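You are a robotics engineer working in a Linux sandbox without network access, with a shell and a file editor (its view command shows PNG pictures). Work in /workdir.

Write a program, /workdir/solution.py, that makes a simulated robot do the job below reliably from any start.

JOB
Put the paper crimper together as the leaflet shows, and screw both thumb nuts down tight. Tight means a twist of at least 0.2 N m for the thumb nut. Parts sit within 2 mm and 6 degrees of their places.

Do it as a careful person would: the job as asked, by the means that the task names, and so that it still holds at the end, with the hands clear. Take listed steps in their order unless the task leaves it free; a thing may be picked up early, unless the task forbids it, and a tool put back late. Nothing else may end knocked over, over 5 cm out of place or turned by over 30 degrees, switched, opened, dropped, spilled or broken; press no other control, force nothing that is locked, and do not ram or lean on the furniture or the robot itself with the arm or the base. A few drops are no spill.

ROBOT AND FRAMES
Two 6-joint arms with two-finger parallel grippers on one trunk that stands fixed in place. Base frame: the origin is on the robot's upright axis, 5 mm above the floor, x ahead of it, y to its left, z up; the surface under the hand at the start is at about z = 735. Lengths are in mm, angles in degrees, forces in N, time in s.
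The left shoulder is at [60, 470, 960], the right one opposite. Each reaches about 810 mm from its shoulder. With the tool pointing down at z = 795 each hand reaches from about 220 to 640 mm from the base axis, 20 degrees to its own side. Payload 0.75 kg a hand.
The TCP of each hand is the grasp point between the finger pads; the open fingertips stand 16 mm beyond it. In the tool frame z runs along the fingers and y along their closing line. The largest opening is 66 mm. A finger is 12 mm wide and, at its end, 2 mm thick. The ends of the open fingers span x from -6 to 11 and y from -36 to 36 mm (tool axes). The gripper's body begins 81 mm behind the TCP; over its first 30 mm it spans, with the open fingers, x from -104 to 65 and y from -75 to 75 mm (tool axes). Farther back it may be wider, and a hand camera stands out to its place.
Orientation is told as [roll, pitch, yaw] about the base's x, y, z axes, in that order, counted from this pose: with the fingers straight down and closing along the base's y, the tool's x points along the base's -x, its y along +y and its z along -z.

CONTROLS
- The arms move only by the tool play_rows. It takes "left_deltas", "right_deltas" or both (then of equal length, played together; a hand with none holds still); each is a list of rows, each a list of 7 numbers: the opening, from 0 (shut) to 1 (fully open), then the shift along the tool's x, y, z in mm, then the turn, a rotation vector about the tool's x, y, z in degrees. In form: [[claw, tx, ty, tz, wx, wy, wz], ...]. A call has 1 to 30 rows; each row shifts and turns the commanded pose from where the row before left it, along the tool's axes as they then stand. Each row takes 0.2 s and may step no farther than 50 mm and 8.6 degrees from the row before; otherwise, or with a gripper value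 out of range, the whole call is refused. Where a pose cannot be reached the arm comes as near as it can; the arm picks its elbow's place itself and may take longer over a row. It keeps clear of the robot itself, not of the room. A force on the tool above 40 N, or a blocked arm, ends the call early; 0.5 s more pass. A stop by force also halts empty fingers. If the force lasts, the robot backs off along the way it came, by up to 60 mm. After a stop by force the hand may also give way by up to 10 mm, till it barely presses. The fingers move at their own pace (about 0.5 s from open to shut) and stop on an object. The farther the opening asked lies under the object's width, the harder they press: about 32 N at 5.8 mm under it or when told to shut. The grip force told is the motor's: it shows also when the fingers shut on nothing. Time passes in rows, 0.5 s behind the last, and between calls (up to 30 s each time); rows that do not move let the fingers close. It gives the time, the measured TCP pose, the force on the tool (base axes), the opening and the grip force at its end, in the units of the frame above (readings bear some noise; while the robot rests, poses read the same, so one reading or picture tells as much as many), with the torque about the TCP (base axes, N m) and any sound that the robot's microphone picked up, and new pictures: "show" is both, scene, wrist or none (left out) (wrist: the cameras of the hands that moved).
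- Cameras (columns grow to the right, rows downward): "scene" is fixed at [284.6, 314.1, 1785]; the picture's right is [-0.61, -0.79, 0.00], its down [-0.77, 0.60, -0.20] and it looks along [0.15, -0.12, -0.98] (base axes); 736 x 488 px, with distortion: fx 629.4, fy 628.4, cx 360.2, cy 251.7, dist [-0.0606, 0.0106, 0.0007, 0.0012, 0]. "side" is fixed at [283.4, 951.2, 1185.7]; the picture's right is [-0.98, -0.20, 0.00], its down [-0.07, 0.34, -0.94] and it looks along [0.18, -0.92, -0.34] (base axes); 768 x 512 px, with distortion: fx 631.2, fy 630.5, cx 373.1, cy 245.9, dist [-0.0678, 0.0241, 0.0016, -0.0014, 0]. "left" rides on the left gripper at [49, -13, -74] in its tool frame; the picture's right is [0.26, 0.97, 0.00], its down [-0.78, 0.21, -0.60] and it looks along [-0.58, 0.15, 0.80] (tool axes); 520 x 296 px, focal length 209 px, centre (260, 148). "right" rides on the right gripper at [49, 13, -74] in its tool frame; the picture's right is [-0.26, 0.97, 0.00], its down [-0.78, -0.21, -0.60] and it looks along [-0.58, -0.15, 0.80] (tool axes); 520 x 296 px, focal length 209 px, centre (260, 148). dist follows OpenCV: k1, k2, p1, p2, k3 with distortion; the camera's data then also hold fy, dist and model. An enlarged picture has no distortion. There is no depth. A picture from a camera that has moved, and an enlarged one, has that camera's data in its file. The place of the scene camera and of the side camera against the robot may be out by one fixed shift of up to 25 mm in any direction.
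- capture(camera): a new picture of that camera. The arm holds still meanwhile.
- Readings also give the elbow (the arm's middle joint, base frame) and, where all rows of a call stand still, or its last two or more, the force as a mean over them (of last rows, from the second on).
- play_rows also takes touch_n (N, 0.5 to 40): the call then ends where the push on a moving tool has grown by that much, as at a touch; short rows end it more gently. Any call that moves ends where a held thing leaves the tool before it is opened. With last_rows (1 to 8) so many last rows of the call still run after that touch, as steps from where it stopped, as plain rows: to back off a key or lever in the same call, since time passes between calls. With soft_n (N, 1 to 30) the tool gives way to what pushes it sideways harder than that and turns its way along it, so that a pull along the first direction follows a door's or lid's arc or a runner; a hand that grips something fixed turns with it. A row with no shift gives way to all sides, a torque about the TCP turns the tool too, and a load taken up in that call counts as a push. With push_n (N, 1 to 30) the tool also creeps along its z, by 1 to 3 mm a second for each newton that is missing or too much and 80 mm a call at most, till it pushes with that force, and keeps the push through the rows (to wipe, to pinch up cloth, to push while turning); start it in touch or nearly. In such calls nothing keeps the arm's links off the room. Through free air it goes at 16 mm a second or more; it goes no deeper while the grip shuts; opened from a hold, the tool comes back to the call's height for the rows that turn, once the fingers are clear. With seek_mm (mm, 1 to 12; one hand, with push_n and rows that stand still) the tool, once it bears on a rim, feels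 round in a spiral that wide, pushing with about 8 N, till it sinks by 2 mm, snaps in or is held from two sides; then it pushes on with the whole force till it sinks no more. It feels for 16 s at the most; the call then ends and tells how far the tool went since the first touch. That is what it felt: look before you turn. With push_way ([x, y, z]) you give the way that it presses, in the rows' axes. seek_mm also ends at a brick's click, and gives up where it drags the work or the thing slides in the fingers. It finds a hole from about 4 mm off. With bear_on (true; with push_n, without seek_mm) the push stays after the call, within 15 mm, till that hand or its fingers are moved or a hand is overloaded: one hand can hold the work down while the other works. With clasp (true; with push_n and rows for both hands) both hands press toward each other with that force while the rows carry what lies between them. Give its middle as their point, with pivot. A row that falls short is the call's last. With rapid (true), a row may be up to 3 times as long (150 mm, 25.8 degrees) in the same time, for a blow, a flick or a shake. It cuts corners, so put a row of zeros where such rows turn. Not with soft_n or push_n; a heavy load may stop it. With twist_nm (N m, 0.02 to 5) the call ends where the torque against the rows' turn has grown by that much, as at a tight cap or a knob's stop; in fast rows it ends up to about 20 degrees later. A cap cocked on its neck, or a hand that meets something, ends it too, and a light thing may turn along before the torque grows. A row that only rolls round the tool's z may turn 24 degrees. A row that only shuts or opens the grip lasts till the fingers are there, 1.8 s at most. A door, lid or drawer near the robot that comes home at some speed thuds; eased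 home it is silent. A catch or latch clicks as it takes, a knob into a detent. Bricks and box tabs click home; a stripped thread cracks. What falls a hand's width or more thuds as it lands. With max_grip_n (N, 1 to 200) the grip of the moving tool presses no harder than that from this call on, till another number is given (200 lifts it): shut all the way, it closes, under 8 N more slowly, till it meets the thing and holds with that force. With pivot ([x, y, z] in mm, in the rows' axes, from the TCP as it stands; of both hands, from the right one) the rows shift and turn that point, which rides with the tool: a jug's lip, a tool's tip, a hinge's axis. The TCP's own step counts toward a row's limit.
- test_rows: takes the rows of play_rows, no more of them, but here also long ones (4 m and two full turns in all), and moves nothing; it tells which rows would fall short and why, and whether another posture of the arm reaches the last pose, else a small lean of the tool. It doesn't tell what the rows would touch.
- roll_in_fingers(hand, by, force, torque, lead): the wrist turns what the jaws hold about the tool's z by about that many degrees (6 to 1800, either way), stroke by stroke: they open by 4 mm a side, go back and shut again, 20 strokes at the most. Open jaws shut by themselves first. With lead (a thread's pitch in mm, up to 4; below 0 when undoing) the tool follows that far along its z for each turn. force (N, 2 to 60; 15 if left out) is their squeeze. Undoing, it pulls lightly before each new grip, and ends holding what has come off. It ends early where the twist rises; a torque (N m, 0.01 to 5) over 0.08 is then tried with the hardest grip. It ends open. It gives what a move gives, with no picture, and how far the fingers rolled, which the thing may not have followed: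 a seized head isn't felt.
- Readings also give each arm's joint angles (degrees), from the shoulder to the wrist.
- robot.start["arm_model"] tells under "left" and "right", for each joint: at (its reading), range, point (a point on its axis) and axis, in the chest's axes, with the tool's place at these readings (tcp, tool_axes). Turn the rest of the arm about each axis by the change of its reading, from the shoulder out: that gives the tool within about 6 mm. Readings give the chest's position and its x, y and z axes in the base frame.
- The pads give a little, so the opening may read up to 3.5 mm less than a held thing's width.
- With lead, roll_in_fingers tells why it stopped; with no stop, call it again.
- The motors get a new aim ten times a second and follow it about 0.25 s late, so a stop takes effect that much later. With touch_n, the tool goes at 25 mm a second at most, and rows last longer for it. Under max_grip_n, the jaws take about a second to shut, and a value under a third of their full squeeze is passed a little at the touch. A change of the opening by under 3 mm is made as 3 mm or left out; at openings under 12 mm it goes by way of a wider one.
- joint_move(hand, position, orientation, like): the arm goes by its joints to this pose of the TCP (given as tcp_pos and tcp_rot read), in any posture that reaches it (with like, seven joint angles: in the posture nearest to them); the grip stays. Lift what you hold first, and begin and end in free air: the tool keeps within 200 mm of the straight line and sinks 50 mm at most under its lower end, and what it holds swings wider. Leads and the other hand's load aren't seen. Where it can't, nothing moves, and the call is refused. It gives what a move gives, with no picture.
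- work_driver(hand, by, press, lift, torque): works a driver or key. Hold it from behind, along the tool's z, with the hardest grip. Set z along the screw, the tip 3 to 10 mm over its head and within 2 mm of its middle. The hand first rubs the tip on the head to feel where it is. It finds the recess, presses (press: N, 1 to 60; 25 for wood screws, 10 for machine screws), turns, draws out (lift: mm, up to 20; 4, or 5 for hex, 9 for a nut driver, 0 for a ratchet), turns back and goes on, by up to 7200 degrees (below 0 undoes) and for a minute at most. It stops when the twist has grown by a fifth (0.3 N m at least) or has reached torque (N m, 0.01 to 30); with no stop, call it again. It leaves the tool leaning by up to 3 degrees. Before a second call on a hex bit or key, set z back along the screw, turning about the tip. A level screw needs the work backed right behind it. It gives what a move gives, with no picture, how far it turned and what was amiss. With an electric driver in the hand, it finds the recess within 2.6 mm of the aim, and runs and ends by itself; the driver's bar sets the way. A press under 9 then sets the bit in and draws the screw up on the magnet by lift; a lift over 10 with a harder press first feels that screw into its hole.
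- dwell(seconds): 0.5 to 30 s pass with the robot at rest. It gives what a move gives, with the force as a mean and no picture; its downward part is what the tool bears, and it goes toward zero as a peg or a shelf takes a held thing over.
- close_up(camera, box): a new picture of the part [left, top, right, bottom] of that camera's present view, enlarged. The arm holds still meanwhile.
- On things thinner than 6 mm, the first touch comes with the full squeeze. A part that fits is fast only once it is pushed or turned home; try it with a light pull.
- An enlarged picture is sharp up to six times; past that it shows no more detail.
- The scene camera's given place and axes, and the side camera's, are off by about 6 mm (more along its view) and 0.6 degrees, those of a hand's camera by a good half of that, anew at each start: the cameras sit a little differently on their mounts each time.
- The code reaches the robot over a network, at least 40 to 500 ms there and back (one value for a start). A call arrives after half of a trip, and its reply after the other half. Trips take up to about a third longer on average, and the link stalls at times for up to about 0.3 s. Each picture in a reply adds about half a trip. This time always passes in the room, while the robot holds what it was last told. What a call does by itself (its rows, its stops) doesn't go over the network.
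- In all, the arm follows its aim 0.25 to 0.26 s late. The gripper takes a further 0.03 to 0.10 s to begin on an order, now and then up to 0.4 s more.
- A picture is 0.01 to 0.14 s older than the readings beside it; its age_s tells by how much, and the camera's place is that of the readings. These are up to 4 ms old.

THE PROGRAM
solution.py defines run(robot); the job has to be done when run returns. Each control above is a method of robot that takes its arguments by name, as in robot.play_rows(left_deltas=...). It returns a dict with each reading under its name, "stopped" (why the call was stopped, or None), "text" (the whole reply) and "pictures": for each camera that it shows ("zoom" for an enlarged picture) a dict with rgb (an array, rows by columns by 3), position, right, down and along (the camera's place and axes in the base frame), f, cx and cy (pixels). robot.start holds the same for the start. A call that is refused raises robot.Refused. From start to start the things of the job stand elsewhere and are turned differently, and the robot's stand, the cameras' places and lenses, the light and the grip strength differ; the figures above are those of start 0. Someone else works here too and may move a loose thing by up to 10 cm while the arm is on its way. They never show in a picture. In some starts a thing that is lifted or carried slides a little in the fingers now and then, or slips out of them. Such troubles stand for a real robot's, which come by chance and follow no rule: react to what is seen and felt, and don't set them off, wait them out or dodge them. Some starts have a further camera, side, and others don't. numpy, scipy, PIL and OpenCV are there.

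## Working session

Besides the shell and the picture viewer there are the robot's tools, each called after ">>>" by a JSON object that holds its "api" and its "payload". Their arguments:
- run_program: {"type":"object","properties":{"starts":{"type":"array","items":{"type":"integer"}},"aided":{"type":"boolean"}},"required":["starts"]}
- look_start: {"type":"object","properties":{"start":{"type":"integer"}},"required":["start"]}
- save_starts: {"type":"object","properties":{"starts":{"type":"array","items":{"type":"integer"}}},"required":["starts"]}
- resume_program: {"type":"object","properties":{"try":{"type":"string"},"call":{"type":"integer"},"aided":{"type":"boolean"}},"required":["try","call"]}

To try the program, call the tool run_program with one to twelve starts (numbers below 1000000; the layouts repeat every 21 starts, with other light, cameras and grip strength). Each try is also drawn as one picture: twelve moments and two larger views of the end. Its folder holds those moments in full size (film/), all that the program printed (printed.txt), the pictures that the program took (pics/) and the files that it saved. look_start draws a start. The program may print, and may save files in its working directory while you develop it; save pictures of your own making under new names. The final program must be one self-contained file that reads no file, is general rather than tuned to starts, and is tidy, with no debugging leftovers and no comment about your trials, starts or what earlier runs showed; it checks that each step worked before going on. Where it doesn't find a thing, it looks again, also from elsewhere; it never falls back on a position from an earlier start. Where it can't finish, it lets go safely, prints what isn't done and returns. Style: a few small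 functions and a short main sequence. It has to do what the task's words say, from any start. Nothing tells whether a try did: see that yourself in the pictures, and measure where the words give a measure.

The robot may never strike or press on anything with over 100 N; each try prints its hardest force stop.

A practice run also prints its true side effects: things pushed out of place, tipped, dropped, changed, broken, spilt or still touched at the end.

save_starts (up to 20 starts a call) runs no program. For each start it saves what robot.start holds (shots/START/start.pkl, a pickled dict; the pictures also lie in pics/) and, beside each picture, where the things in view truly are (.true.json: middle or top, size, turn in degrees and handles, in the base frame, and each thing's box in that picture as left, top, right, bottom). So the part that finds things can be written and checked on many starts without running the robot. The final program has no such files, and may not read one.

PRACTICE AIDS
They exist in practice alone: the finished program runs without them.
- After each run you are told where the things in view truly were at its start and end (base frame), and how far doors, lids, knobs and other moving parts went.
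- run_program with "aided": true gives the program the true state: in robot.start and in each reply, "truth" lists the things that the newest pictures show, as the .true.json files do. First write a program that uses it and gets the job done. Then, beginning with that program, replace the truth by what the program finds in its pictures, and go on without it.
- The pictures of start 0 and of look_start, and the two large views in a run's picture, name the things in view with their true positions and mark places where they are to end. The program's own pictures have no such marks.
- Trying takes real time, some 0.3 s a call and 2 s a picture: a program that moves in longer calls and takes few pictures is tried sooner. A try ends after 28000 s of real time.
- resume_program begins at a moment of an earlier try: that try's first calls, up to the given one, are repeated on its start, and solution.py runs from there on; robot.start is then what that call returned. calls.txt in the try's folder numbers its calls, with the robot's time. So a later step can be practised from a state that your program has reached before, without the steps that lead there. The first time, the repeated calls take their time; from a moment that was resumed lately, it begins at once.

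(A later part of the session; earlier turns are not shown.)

View /workdir/v/a.png

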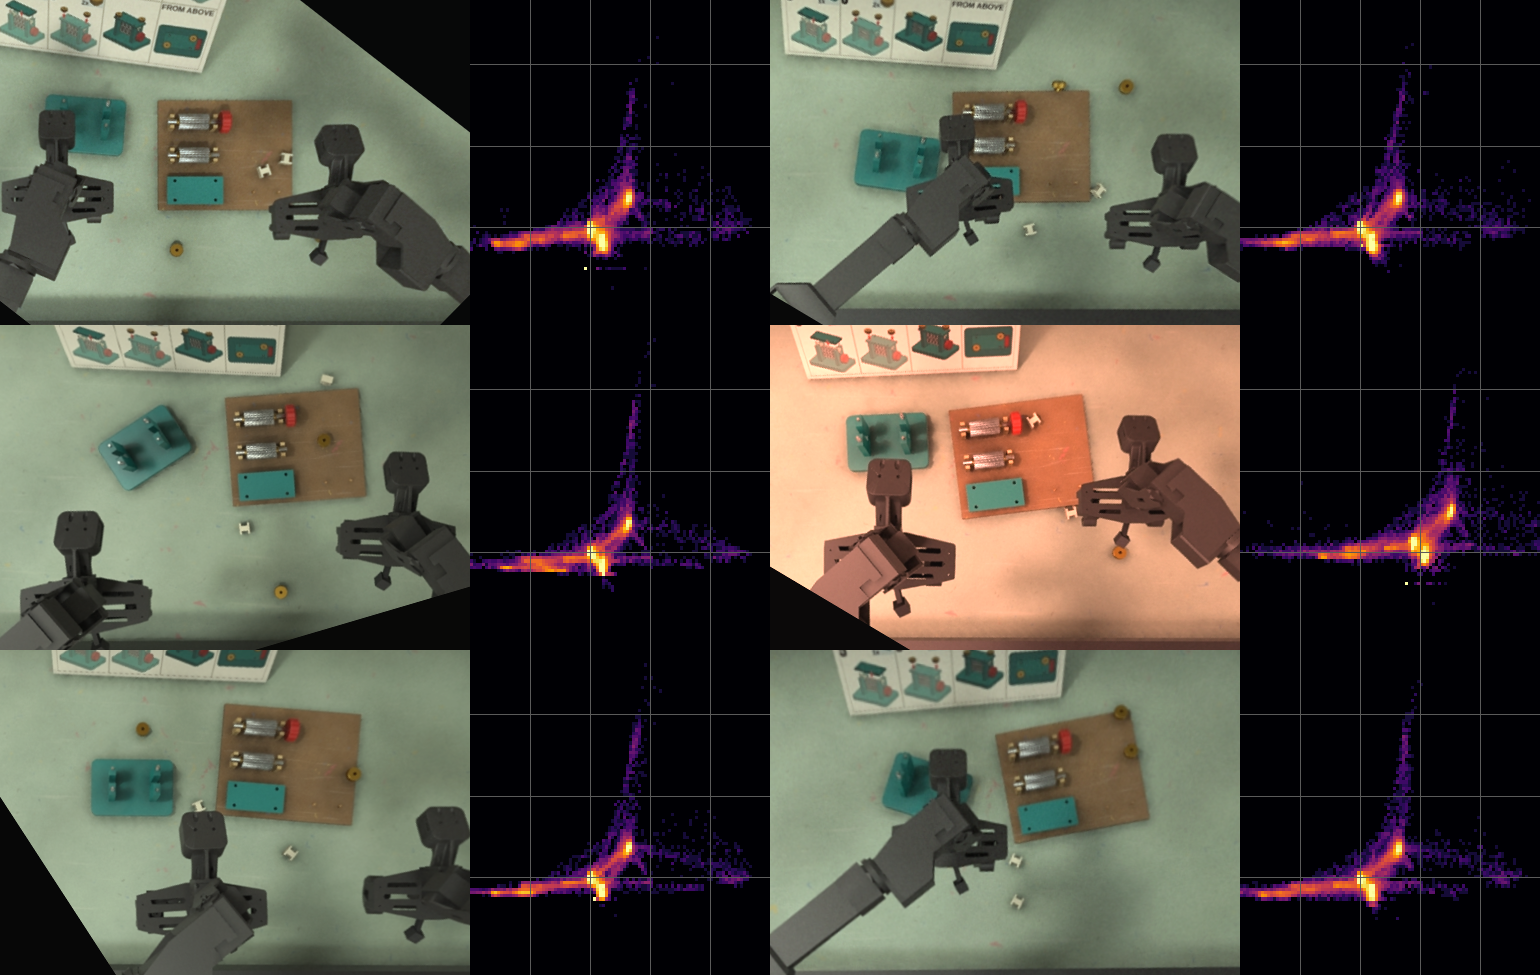

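```bash
cd /workdir && ls && cat src/a_geometry.py src/b_shapes.py src/c_models.py
```

```text
__pycache__
ana0.py
build.py
dev
mont.py
pics
runs
shots
solution.py
src
start0
v
"""Assemble the paper crimper: two rollers, two bearing blocks, the top plate and two thumb nuts.

Every part is located by fitting the edges of its model to enlarged pictures. The hand camera sees
the held part and its place together, so the arm's own errors drop out of the alignment.
Poses are 4 x 4 matrices in mm; angles are in degrees.
"""
from itertools import product

import cv2
import numpy as np
from numpy.linalg import inv, norm
from scipy.optimize import least_squares
from scipy.spatial import ConvexHull
from scipy.spatial.transform import Rotation


# ---------------------------------------------------------------- poses

DOWN = np.diag([-1.0, 1.0, -1.0, 1.0])
UP = np.array([0.0, 0.0, 1.0])


def shift(x=0.0, y=0.0, z=0.0):
    pose = np.eye(4)
    pose[:3, 3] = x, y, z
    return pose


def turn(x=0.0, y=0.0, z=0.0):
    pose = np.eye(4)
    pose[:3, :3] = cv2.Rodrigues(np.radians([x, y, z]))[0]
    return pose


def from_step(step):
    return shift(*step[:3]) @ turn(*step[3:])


def to_step(pose):
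    return np.r_[pose[:3, 3], Rotation.from_matrix(pose[:3, :3]).as_rotvec(degrees=True)]


def apply(pose, points):
    return np.asarray(points, float) @ pose[:3, :3].T + pose[:3, 3]


def unit(vectors):
    return vectors / np.maximum(norm(vectors, axis=-1, keepdims=True), 1e-9)


def angle(a, b):
    return np.degrees(np.arccos(np.clip(unit(a) @ unit(b), -1, 1)))


def heading(vector):
    return np.degrees(np.arctan2(vector[1], vector[0]))


def swing(a, b):
    """The shortest turn that takes direction a to direction b."""
    return turn(*unit(np.cross(a, b) + 1e-9) * angle(a, b))


def placed(pose, position):
    pose = pose.copy()
    pose[:3, 3] = position
    return pose
# ---------------------------------------------------------------- shapes

def box(xs, ys, zs):
    return np.array(list(product(xs, ys, zs)), float)


def ring(radius, z, x=0.0, y=0.0, sides=32):
    around = np.arange(sides) * 2 * np.pi / sides
    return np.c_[x + radius * np.cos(around), y + radius * np.sin(around), np.full(sides, z)]


def lathe(profile, x=0.0, y=0.0):
    """A round body about z, from (radius, z) pairs."""
    return np.vstack([ring(radius, z, x, y) for radius, z in profile])


def spindle(profile):
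    """A round body about x, from (radius, x) pairs."""
    return lathe(profile)[:, [2, 0, 1]]


class Shape:
    """A union of convex bodies, with sample points on its edges and on the rims of its holes."""

    def __init__(self, bodies, spacing, rims=()):
        hulls = [ConvexHull(body) for body in bodies]
        self.bodies = [hull.points[hull.vertices] for hull in hulls]
        self.planes = [np.unique(hull.equations.round(5), axis=0) for hull in hulls]
        self.corners = np.vstack(self.bodies)
        edges = [edge for hull in hulls for edge in self.hull_edges(hull)]
        edges += [(a, b, face, face) for rim, face in rims for a, b in zip(rim, np.roll(rim, 1, 0))]
        samples, carry = [], spacing / 2
        for a, b, one, other in edges:
            length = norm(b - a)
            samples += [(a + (b - a) * s / length, (b - a) / length, one, other)
                        for s in np.arange(carry, length, spacing)]
            carry = (carry - length) % spacing
        points, tangents, one, other = np.array(samples, float).transpose(1, 0, 2)
        bend = (one * other).sum(1)
        beside = [self.depth(points + 0.2 * unit(a - b) + 0.02 * b) > 0 for a, b in ((one, other), (other, one))]
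        flush = [self.depth(points + 0.2 * a - 0.02 * b) > 0 for a, b in ((one, other), (other, one))]
        covered = self.depth(points + 0.1 * (one + other)) > 0
        real = ~(beside[0] & beside[1]) & (covered | ~(flush[0] | flush[1]))
        self.points, self.tangents = points[real], tangents[real]
        self.faces = np.stack([one, other])[:, real]
        self.sharp = ((bend < 0.8) | (bend > 0.99999))[real]

    @staticmethod
    def hull_edges(hull):
        for face, (corners, neighbours) in enumerate(zip(hull.simplices, hull.neighbors)):
            for k, other in enumerate(neighbours):
                normals = hull.equations[[face, other], :3]
                if face < other and normals[0] @ normals[1] < 0.9999:
                    yield *hull.points[np.delete(corners, k)], *normals

    def depth(self, points):
        """How deep points lie inside; outside, about minus their distance."""
        return np.max([-(points @ p[:, :3].T + p[:, 3]).max(-1) for p in self.planes], axis=0)

    def hides(self, points, eye):
        """Whether the shape stands between each of the points and the eye."""
        hidden = np.zeros(len(points), bool)
        for planes in self.planes:
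            near, far = points @ planes[:, :3].T + planes[:, 3], planes[:, :3] @ eye + planes[:, 3]
            cut = near / (near - far + 1e-12)
            enter = np.where(near > far, cut, 0).max(1, initial=0)
            hidden |= enter < np.where(near < far, cut, 1).min(1, initial=1)
        return hidden

    def edges_seen(self, eye):
        """Points and tangents of the edges that show from the eye."""
        front = ((eye - self.points) * self.faces).sum(-1) > 0
        index = np.flatnonzero((front[0] != front[1]) | (front[0] & self.sharp))
        outward = (self.faces[:, index] * np.where(front[:, index], 1, -0.5)[..., None]).sum(0)
        index = index[~self.hides(self.points[index] + 0.1 * outward, eye)]
        return self.points[index], self.tangents[index]
# ---------------------------------------------------------------- the parts and the gripper

POST_TOP = 98.0
STUDS = [(40.0, 19.0), (-40.0, -19.0)]
TIP = np.array([3.15, 0.0, 16.0])
FULL_OPENING = 66.0


def frame_shape():
    bodies = [np.vstack([lathe([(12, 0.7), (12, 16.6), (10.8, 17.9)], x, y)
                         for x, y in product((-67.8, 67.8), (-42.8, 42.8))])]
    for x, y in STUDS:
        xs = (x - 6, x + 6)
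        bodies += [np.vstack([box(xs, (5.33 * s, 28 * s), (17.9, 94)), box(xs, (7.3 * s, 28 * s), [POST_TOP])])
                   for s in (-1, 1)]
        bodies += [box(xs, (-5.33, 5.33), (17.9, 42)),
                   lathe([(3, POST_TOP), (3, 116.8), (1.8, 118)], x, y),
                   lathe([(2.85, POST_TOP), (2.85, 102.8), (2, 104)], x, -y)]
    return Shape(bodies, 1.0)


def roller_shape(knob):
    bodies = [spindle([(14.5, -30), (14.5, 30)])]
    for s in (-1, 1):
        bodies += [spindle([(6.4, 30 * s), (6.4, 32.3 * s), (5.35, 33.3 * s)]),
                   spindle([(5, 33.3 * s), (5, 54.5 if knob and s > 0 else 50 * s)])]
    return Shape(bodies + knob * [spindle([(19.3, 54.5), (20.8, 56), (20.8, 69.2), (19.3, 70.7)])], 1.0)


def block_shape():
    web = np.vstack([box((-6.4, 6.4), (-5, 5), (-6.7, 8)), box((-6.4, 6.4), (-4, 4), [-8])])
    flanges = [np.vstack([box((6.4 * s, 9.83 * s), (-11, 11), (-2.5, 8)), box((7.55 * s, 9.83 * s), (-11, 11), [-4.9])])
               for s in (-1, 1)]
    return Shape([web] + flanges, 0.5)


def plate_shape():
    rims = [(ring(3.35, 4 * s, x, y), UP * s) for x, y, s in product((-40, 40), (-19, 19), (-1, 1))]
    return Shape([box((-55, 55), (-27, 27), (-4, 4))], 0.8, rims)


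def nut_shape():
    bodies = [lathe([(11.7, 8), (12.8, 7), (12.8, -0.9), (11.7, -1.9)]), lathe([(6.9, -1.9), (6.9, -7.8)])]
    return Shape(bodies, 0.5, [(ring(3.16, 8), UP), (ring(3.16, -7.8), -UP)])


def finger_shape(side):
    waist = box((-16.8, 15.6), (4.2, 22.1), [-25])
    wedge = np.vstack([box((-1.8, 8.1), (0, 2.07), [16]), waist])
    knuckle = np.vstack([waist, box((-25, 25), (6, 28), [-40]), box((-25, 29), (7, 28), [-50]),
                         box((-20, 22), (9, 28), [-65])])
    return Shape([wedge * (1, side, 1), knuckle * (1, side, 1)], 0.5)


FRAME, BLOCK, PLATE, NUT = frame_shape(), block_shape(), plate_shape(), nut_shape()
DRIVE_ROLLER, UPPER_ROLLER = roller_shape(knob=True), roller_shape(knob=False)
FINGERS = {side: finger_shape(side) for side in (-1, 1)}


def fingers(tool, opening):
    return [(shape, tool @ shift(y=side * opening / 2)) for side, shape in FINGERS.items()]
```

```bash
cd /workdir && cat src/d_vision.py build.py dev/lib.py dev/kin.py dev/cal.py dev/col.py solution.py
```

```text
# ---------------------------------------------------------------- pictures and edge fitting

class View:
    """A picture without distortion and the pose of its camera."""

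    def __init__(self, picture, pose):
        self.rgb, self.pose, self.f = picture["rgb"], pose, picture["f"]
        self.centre = np.array([picture["cx"], picture["cy"]]) - 0.5
        self.size = np.array(self.rgb.shape[1::-1])
        self.slopes = {}

    def project(self, points):
        local = apply(inv(self.pose), points)
        return self.centre + self.f * local[..., :2] / np.maximum(local[..., 2:], 1.0)

    def ray(self, pixel):
        return self.pose[:3, :3] @ np.r_[(pixel - self.centre) / self.f, 1.0]

    def on_level(self, pixel, z):
        ray = self.ray(pixel)
        return self.pose[:3, 3] + ray * (z - self.pose[2, 3]) / ray[2]

    def contains(self, pixels, margin=3):
        return ((pixels > margin) & (pixels < self.size - 1 - margin)).all(-1)

    def contrast(self, pixels, normals, blur):
        """The relative change of colour across the normals at rows of pixels."""
        if blur not in self.slopes:
            smooth = cv2.GaussianBlur(self.rgb.astype(np.float32), (0, 0), blur)
            level = cv2.GaussianBlur(smooth, (0, 0), 4 * blur + 4) + 25
            self.slopes[blur] = [cv2.Sobel(smooth, -1, *order) * (0.3 * (blur + 0.5)) / level
                                 for order in ((1, 0), (0, 1))]
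        gx, gy = (cv2.remap(g, pixels.astype(np.float32), None, cv2.INTER_LINEAR) for g in self.slopes[blur])
        nx, ny = normals.T[:, :, None, None].astype(np.float32)
        return np.maximum(norm(gx * nx + gy * ny, axis=-1) - norm(gx * ny - gy * nx, axis=-1), 0)


def outline(view, shape, pose, blockers=(), most=500):
    """The shape's visible edge points, with their pixels and their normals in the picture."""
    eye = view.pose[:3, 3]
    points, tangents = shape.edges_seen(apply(inv(pose), eye))
    world = apply(pose, points)
    pixels = view.project(world)
    keep = view.contains(pixels)
    for other, other_pose in blockers:
        keep[keep] = ~other.hides(apply(inv(other_pose), world[keep]), apply(inv(other_pose), eye))
    index = np.flatnonzero(keep)
    index = index[np.linspace(0, len(index) - 1, min(most, len(index))).astype(int)]
    along = unit(view.project(apply(pose, points[index] + 0.1 * tangents[index])) - pixels[index])
    return points[index], pixels[index], along[:, ::-1] * (1, -1)


def nearest_edges(view, pixels, normals, reach):
    """For each pixel, the offset along its normal to the likeliest edge, and that edge's weight."""
    blur = 0.8 if reach < 8 else 1.6
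    offsets = np.linspace(-reach - 1, reach + 1, 2 * int((reach + 1) / (0.6 * blur)) + 1)
    profile = view.contrast(pixels[:, None] + offsets[:, None] * normals[:, None], normals, blur)
    before, peak, after = profile[:, :-2], profile[:, 1:-1], profile[:, 2:]
    weight = peak ** 2 / (peak ** 2 + 0.05 ** 2) * ((peak >= before) & (peak > after))
    best = np.arange(len(pixels)), (weight * peak ** 0.3 * np.exp(-(offsets[1:-1] / reach) ** 2)).argmax(1)
    between = (after - before)[best] / (2 * (2 * peak - before - after)[best] + 1e-9)
    return offsets[1:-1][best[1]] + np.clip(between, -0.5, 0.5) * (offsets[1] - offsets[0]), weight[best]


def edge_terms(view, shape, pose, blockers, reach):
    """Linear equations for a small step of the pose that brings its edges onto those of the picture."""
    points, pixels, normals = outline(view, shape, pose, blockers)
    if len(points) < 8:
        return np.zeros((0, 6)), np.zeros(0), np.zeros(0)
    relative = inv(view.pose) @ pose
    local = apply(relative, points)
    pull = np.c_[normals, -(normals * local[:, :2]).sum(1) / local[:, 2]] * view.f / local[:, 2:]
    pull = pull @ relative[:3, :3]
    return np.c_[pull, np.radians(np.cross(points, pull))], *nearest_edges(view, pixels, normals, reach)


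def fit(views, shape, guess, blockers=(), reaches=(12, 8, 5, 3, 2, 2), slack=(30, 30, 30, 20, 20, 20)):
    """Refine a pose, which may be off by slack along its own axes. Gives it with the share of edges found."""
    pose, score = guess, 0.0
    prior = np.diag(1.0 / np.square(slack))
    for reach in reaches:
        terms = [edge_terms(view, shape, pose, blockers, reach) for view in views]
        slope, offset, weight = (np.concatenate(part) for part in zip(*terms))
        if len(offset) < 20:
            return pose, 0.0
        step, drift = np.zeros(6), to_step(inv(guess) @ pose)
        for spread in reach * np.array([0.8, 0.5, 0.35, 0.25, 0.25]):
            trust = weight / (1 + ((offset - slope @ step) / spread) ** 2) ** 2 / (2 * reach) ** 2
            step = np.linalg.solve(slope.T * trust @ slope + prior, slope.T * trust @ offset - prior @ drift)
        pose = pose @ from_step(step)
        score = np.mean(weight * np.exp(-(offset - slope @ step) ** 2 / 2))
    return pose, score


def slide(view, shape, pose, span, blockers=()):
    """Shift a pose across the view, by span mm at most, to where its edges match best."""
    points, pixels, normals = outline(view, shape, pose, blockers, most=160)
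    if len(points) < 8:
        return pose
    scale = view.f / apply(inv(view.pose) @ pose, points)[:, 2].mean()
    line = np.linspace(-span * scale, span * scale, 2 * int(min(span * scale / 2.5, 24)) + 3)
    moves = np.array(list(product(line, line)))
    contrast = view.contrast(pixels[:, None] + moves, normals, 1.6 if line[1] - line[0] < 3 else 3.0)
    move = moves[(contrast / (contrast + 0.08)).mean(0).argmax()]
    return shift(*view.pose[:3, :2] @ move / scale) @ pose


def camera_pose(picture):
    pose = shift(*picture["position"])
    axes = np.c_[picture["right"], picture["down"], picture["along"]]
    pose[:3, :3] = Rotation.from_matrix(axes).as_matrix()
    return pose
import glob,sys
def source():
    return '\n\n\n'.join(open(f).read().strip('\n') for f in sorted(glob.glob('/workdir/src/*.py')))+'\n'
if __name__=='__main__':
    open('/workdir/solution.py','w').write(source())
import sys,pickle,glob,json,time
sys.path.insert(0,'/workdir')
for _f in sorted(glob.glob('/workdir/src/*.py')): exec(compile(open(_f).read(),_f,'exec'))
from mont import mont
np.set_printoptions(precision=2,suppress=True,linewidth=160)
def draw(view,items,blockers=(),zoom=1,text=''):
    im=cv2.resize(view.rgb[:,:,::-1],None,fx=zoom,fy=zoom,interpolation=cv2.INTER_CUBIC).copy()
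    for k,(shape,pose) in enumerate(items):
        _,px,_=outline(view,shape,pose,blockers,most=900)
        for u,v in (px+.5)*zoom-.5: im[int(round(v)),int(round(u))]=[(0,0,255),(255,0,255),(0,255,255),(255,255,0)][k%4]
    cv2.putText(im,text,(3,14),0,.5,(0,255,255))
    return im
from lib import *
def tcp(r,h):
    T=shift(*r[h+'_tcp_pos']);T[:3,:3]=Rotation.from_euler('xyz',r[h+'_tcp_rot'],degrees=True).as_matrix();return T@DOWN
def fk(q,s=-1):
    return shift(60,-s*470,960)@turn(z=s*q[0])@turn(y=q[1])@shift(59.6,0,300)@turn(y=q[2])@shift(z=300)@turn(z=s*q[3])@turn(y=q[4])@turn(z=s*q[5])@shift(z=199.7)
def ik(T,s=-1):
    w=apply(T,(0,0,-199.7))-(60,-s*470,960);U=np.hypot(59.6,300);a0=np.degrees(np.arctan2(59.6,300));d=norm(w)
    bend=np.degrees(np.arccos((d*d-U*U-300**2)/(2*U*300)));q1=angle(w,UP)-np.degrees(np.arccos((d*d+U*U-300**2)/(2*U*d)))-a0
    M=(inv(turn(z=heading(w))@turn(y=q1+bend+a0))@T)[:3,:3];a,b,c=Rotation.from_matrix(M).as_euler('ZYZ',degrees=True)
    return np.array([s*heading(w),q1,bend+a0,s*a,b,s*c])
from kin import *
TIPS=lambda w:Shape([FINGERS[s].bodies[0]+(0,s*w/2,0) for s in(-1,1)],.5)
LAG=[]
for D in sorted(glob.glob('/workdir/runs/009*')):
    try: log,lag,fing=pickle.load(open(D+'/log.pkl','rb'))
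    except: continue
    LAG+=[(D,)+l for l in lag]
    for h,s in(('right',1),('left',-1)):
        Es=[]
        for hh,T,w,pc in fing:
            if hh==h:
                v=View(pc,inv(T)@camera_pose(pc));S=TIPS(w);X,sc=fit([v],S,slide(v,S,np.eye(4),8),reaches=(20,12,8,5,3,2,2),slack=(5,5,5,.1,.1,.1));Es.append(inv(X));print(D[-8:],h,'eye',to_step(X),round(sc,2))
        E=Es[-1];obs=[]
        for l in log:
            if l['s']!=s: continue
            v=View(l['pic'],l['tcp']@E@inv(l['tcp'])@camera_pose(l['pic']));b=fingers(l['tcp'],66)
            X,sc=fit([v],FRAME,slide(v,FRAME,l['T0'],45,b),b,reaches=(20,20,12,12,8,5,3,2,2))
            if sc>.6: obs.append((ik(l['tcp'],s),inv(l['tcp'])@X,l['dq']))
        T0=log[0]['T0']
        def model(x,q,dq):
            T=fk(q,s);r=np.hypot(*(T[:2,3]-(60,-s*470)))/500;el=np.sin(np.radians(q[1]+q[2]))
            return fk(q+x[:6]+x[12]*r*np.eye(6)[1]+x[13]*el*np.eye(6)[2]+x[14:20]*np.sign(dq),s)@from_step(x[6:12])
        for name,idx in(('none',[]),('joints',range(6)),('mount',range(6,12)),('j+mount',range(12)),('all',range(20))):
            idx=list(idx)
            def res(y):
                x=np.zeros(20);x[idx]=y[4:];F=T0@shift(*y[:3])@turn(z=y[3])
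                return np.r_[np.concatenate([to_step(inv(model(x,q,dq))@F@inv(X))*(1,1,1,3,3,3) for q,X,dq in obs]),y[:4]*3,y[4:]*.1]
            r=least_squares(res,np.zeros(4+len(idx)));e=r.fun[:6*len(obs)].reshape(-1,6)
            print('  ',len(obs),name,np.sqrt((e[:,:3]**2).sum(1).mean()).round(1),np.sqrt((e[:,3:]**2).sum(1).mean()/9).round(2),r.x[4:].round(1) if name in('j+mount','all') else '')
pickle.dump(LAG,open('/workdir/v/lag.pkl','wb'))
from kin import *
def truth(s):
    T={}
    for f in glob.glob(f'/workdir/shots/{s}/pics/*.true.json'):
        for t in json.load(open(f))['things']: T[(t['name'],tuple(t['centre']))]=t
    return list(T.values())
def top(p,z):
    K=np.array([[p['f'],0,p['cx']],[0,p['fy'],p['cy']],[0,0,1]]);K2=K.copy();K2[1,1]=p['f']
    v=View({**p,'rgb':cv2.undistort(p['rgb'],K,np.array(p['dist']),None,K2)},camera_pose(p))
    X,Y=np.meshgrid(np.arange(800,150,-2.),np.arange(480,-460,-2.),indexing='ij')
    return cv2.remap(v.rgb,v.project(np.dstack([X,Y,X*0+z])).astype(np.float32),None,cv2.INTER_LINEAR)
if __name__=='__main__':
    ims=[]
    for s in range(20):
        d=pickle.load(open(f'/workdir/shots/{s}/start.pkl','rb'));t=top(d['pictures']['scene'],750)
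        l=np.log(t+8.);g=(l[...,1]>l[...,2]+.03)&(l[...,1]>l[...,0]-.05)&(t[...,1]>70);m=np.median(l[g],0);l-=m
        H=np.histogram2d((l[...,2]-l[...,1]).ravel(),(l[...,0]-l[...,1]).ravel(),100,[[-1.4,.6],[-1,1.5]])[0]
        print(s,(np.exp(m)-8).round(),end=' ')
        if s in(0,6,8,12,13,15):
            h=cv2.resize(cv2.applyColorMap((np.log1p(H)*35).clip(0,255).astype(np.uint8),cv2.COLORMAP_INFERNO),(300,325),interpolation=0)
            for a in(-.5,0,.5,1): cv2.line(h,(int((a+1)*120),0),(int((a+1)*120),325),(90,90,90))
            for a in(-1,-.5,0): cv2.line(h,(0,int((a+1.4)*162.5)),(300,int((a+1.4)*162.5)),(90,90,90))
            ims.append(np.hstack([(np.exp(l)*(130,145,120)).clip(0,255).astype(np.uint8)[:,:,::-1],h]))
    mont(ims,'/workdir/v/a.png',2)
    L=pickle.load(open('/workdir/runs/006_start0/log.pkl','rb'))
    def tri(a):
        A=np.zeros((3,3));b=np.zeros(3)
        for v,px in a: r=unit(v.ray(np.array(px,float)));M=np.eye(3)-np.outer(r,r);A+=M;b+=M@v.pose[:3,3]
        return np.linalg.solve(A,b)
    sc=View(L[38]['pic'],shift(12,-24,-6)@camera_pose(L[38]['pic']));sd=View(L[43]['pic'],shift(12,-3,-14)@camera_pose(L[43]['pic']))
    for z in(735,790,833): print('\nped',z,sc.on_level(np.array([736,178]),z),sc.on_level(np.array([345,486]),z),sd.on_level(np.array([547,163]),z),sd.on_level(np.array([620,510]),z))
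import sys; sys.path.insert(0,'/workdir/dev')
from kin import *
def run(robot):
    log=[];fr=robot.start['truth'][0];assert fr['name']=='crimper frame'
    T0=shift(fr['centre'][0],fr['centre'][1],fr['foot_top_z'][0])@turn(z=fr['yaw']);C=np.array(fr['centre'])
    rng=np.random.default_rng(int(C[0]));lag=[];fing=[]
    for h,s in(('right',1),('left',-1)): robot.joint_move(hand=h,position=[300,-s*450,980],orientation=[0,0,0])
    for h,s in(('right',1),('left',-1)):
        st={'T':shift(300,-s*450,980)@DOWN};home=st['q']=ik(st['T'],s)
        def go(q,claw=1.):
            n=int(abs(q-st['q']).sum()/7+abs(q-st['q'])[:3].max()/8)+2;rows=[];d=q-st['q']
            for t in np.linspace(0,1,n+1)[1:]:
                T=fk(st['q']+d*t,s);rows.append([claw,*map(float,to_step(inv(st['T'])@T))]);st['T']=T
            for i in range(0,n,30):
                r=robot.play_rows(**{h+'_deltas':rows[i:i+30]});assert 'out of reach' not in r['text'] and not r['stopped'],r['text']
            st['q']=q;lag.append((s,q,ik(tcp(r,h),s),d));return r
        for c in(1.,.6):
            r=go(home,c);r=go(home,c);fing.append((h,tcp(r,h),r[h+'_width'],robot.close_up(camera=h,box=[150,50,370,176])['pictures']['zoom']))
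        k=0
        while k<14:
            p=np.array([rng.uniform(280,560),rng.uniform(-250,400),rng.uniform(915,960)])
            T=shift(*p)@turn(z=heading(C-p)+rng.uniform(-25,25))@turn(x=rng.uniform(-20,20),y=rng.uniform(-40,10))@DOWN
            if norm(apply(T,(0,0,-199.7))-(60,-s*470,960))>585: continue
            q=ik(T,s);Cm=T@inv(tcp(robot.start,h))@camera_pose(robot.start['pictures'][h]);l=apply(inv(Cm),C);u=np.array([260,148])+209*l[:2]/l[2]
            if not(25<q[4]<115 and abs(q[3])<70 and abs(q[5])<150 and l[2]>0 and l[2]<400 and 190<u[0]<330 and 50<u[1]<130): continue
            k+=1;dq=rng.choice([-1,1],6)*np.array([1,3.5,3,2,2,2]);dq[2]=-abs(dq[2])*np.sign(dq[1]) if k%2 else dq[2]
            go(q-dq);r=go(q);w=100*209/l[2]
            pc=robot.close_up(camera=h,box=[int(max(0,u[0]-1.3*w)),int(max(0,u[1]-.8*w)),int(min(520,u[0]+1.3*w)),int(min(296,u[1]+.8*w))])['pictures']['zoom']
            log.append(dict(s=s,tcp=tcp(r,h),pic=pc,T0=T0,dq=dq))
        go(home)
    pickle.dump((log,lag,fing),open('log.pkl','wb'))
```

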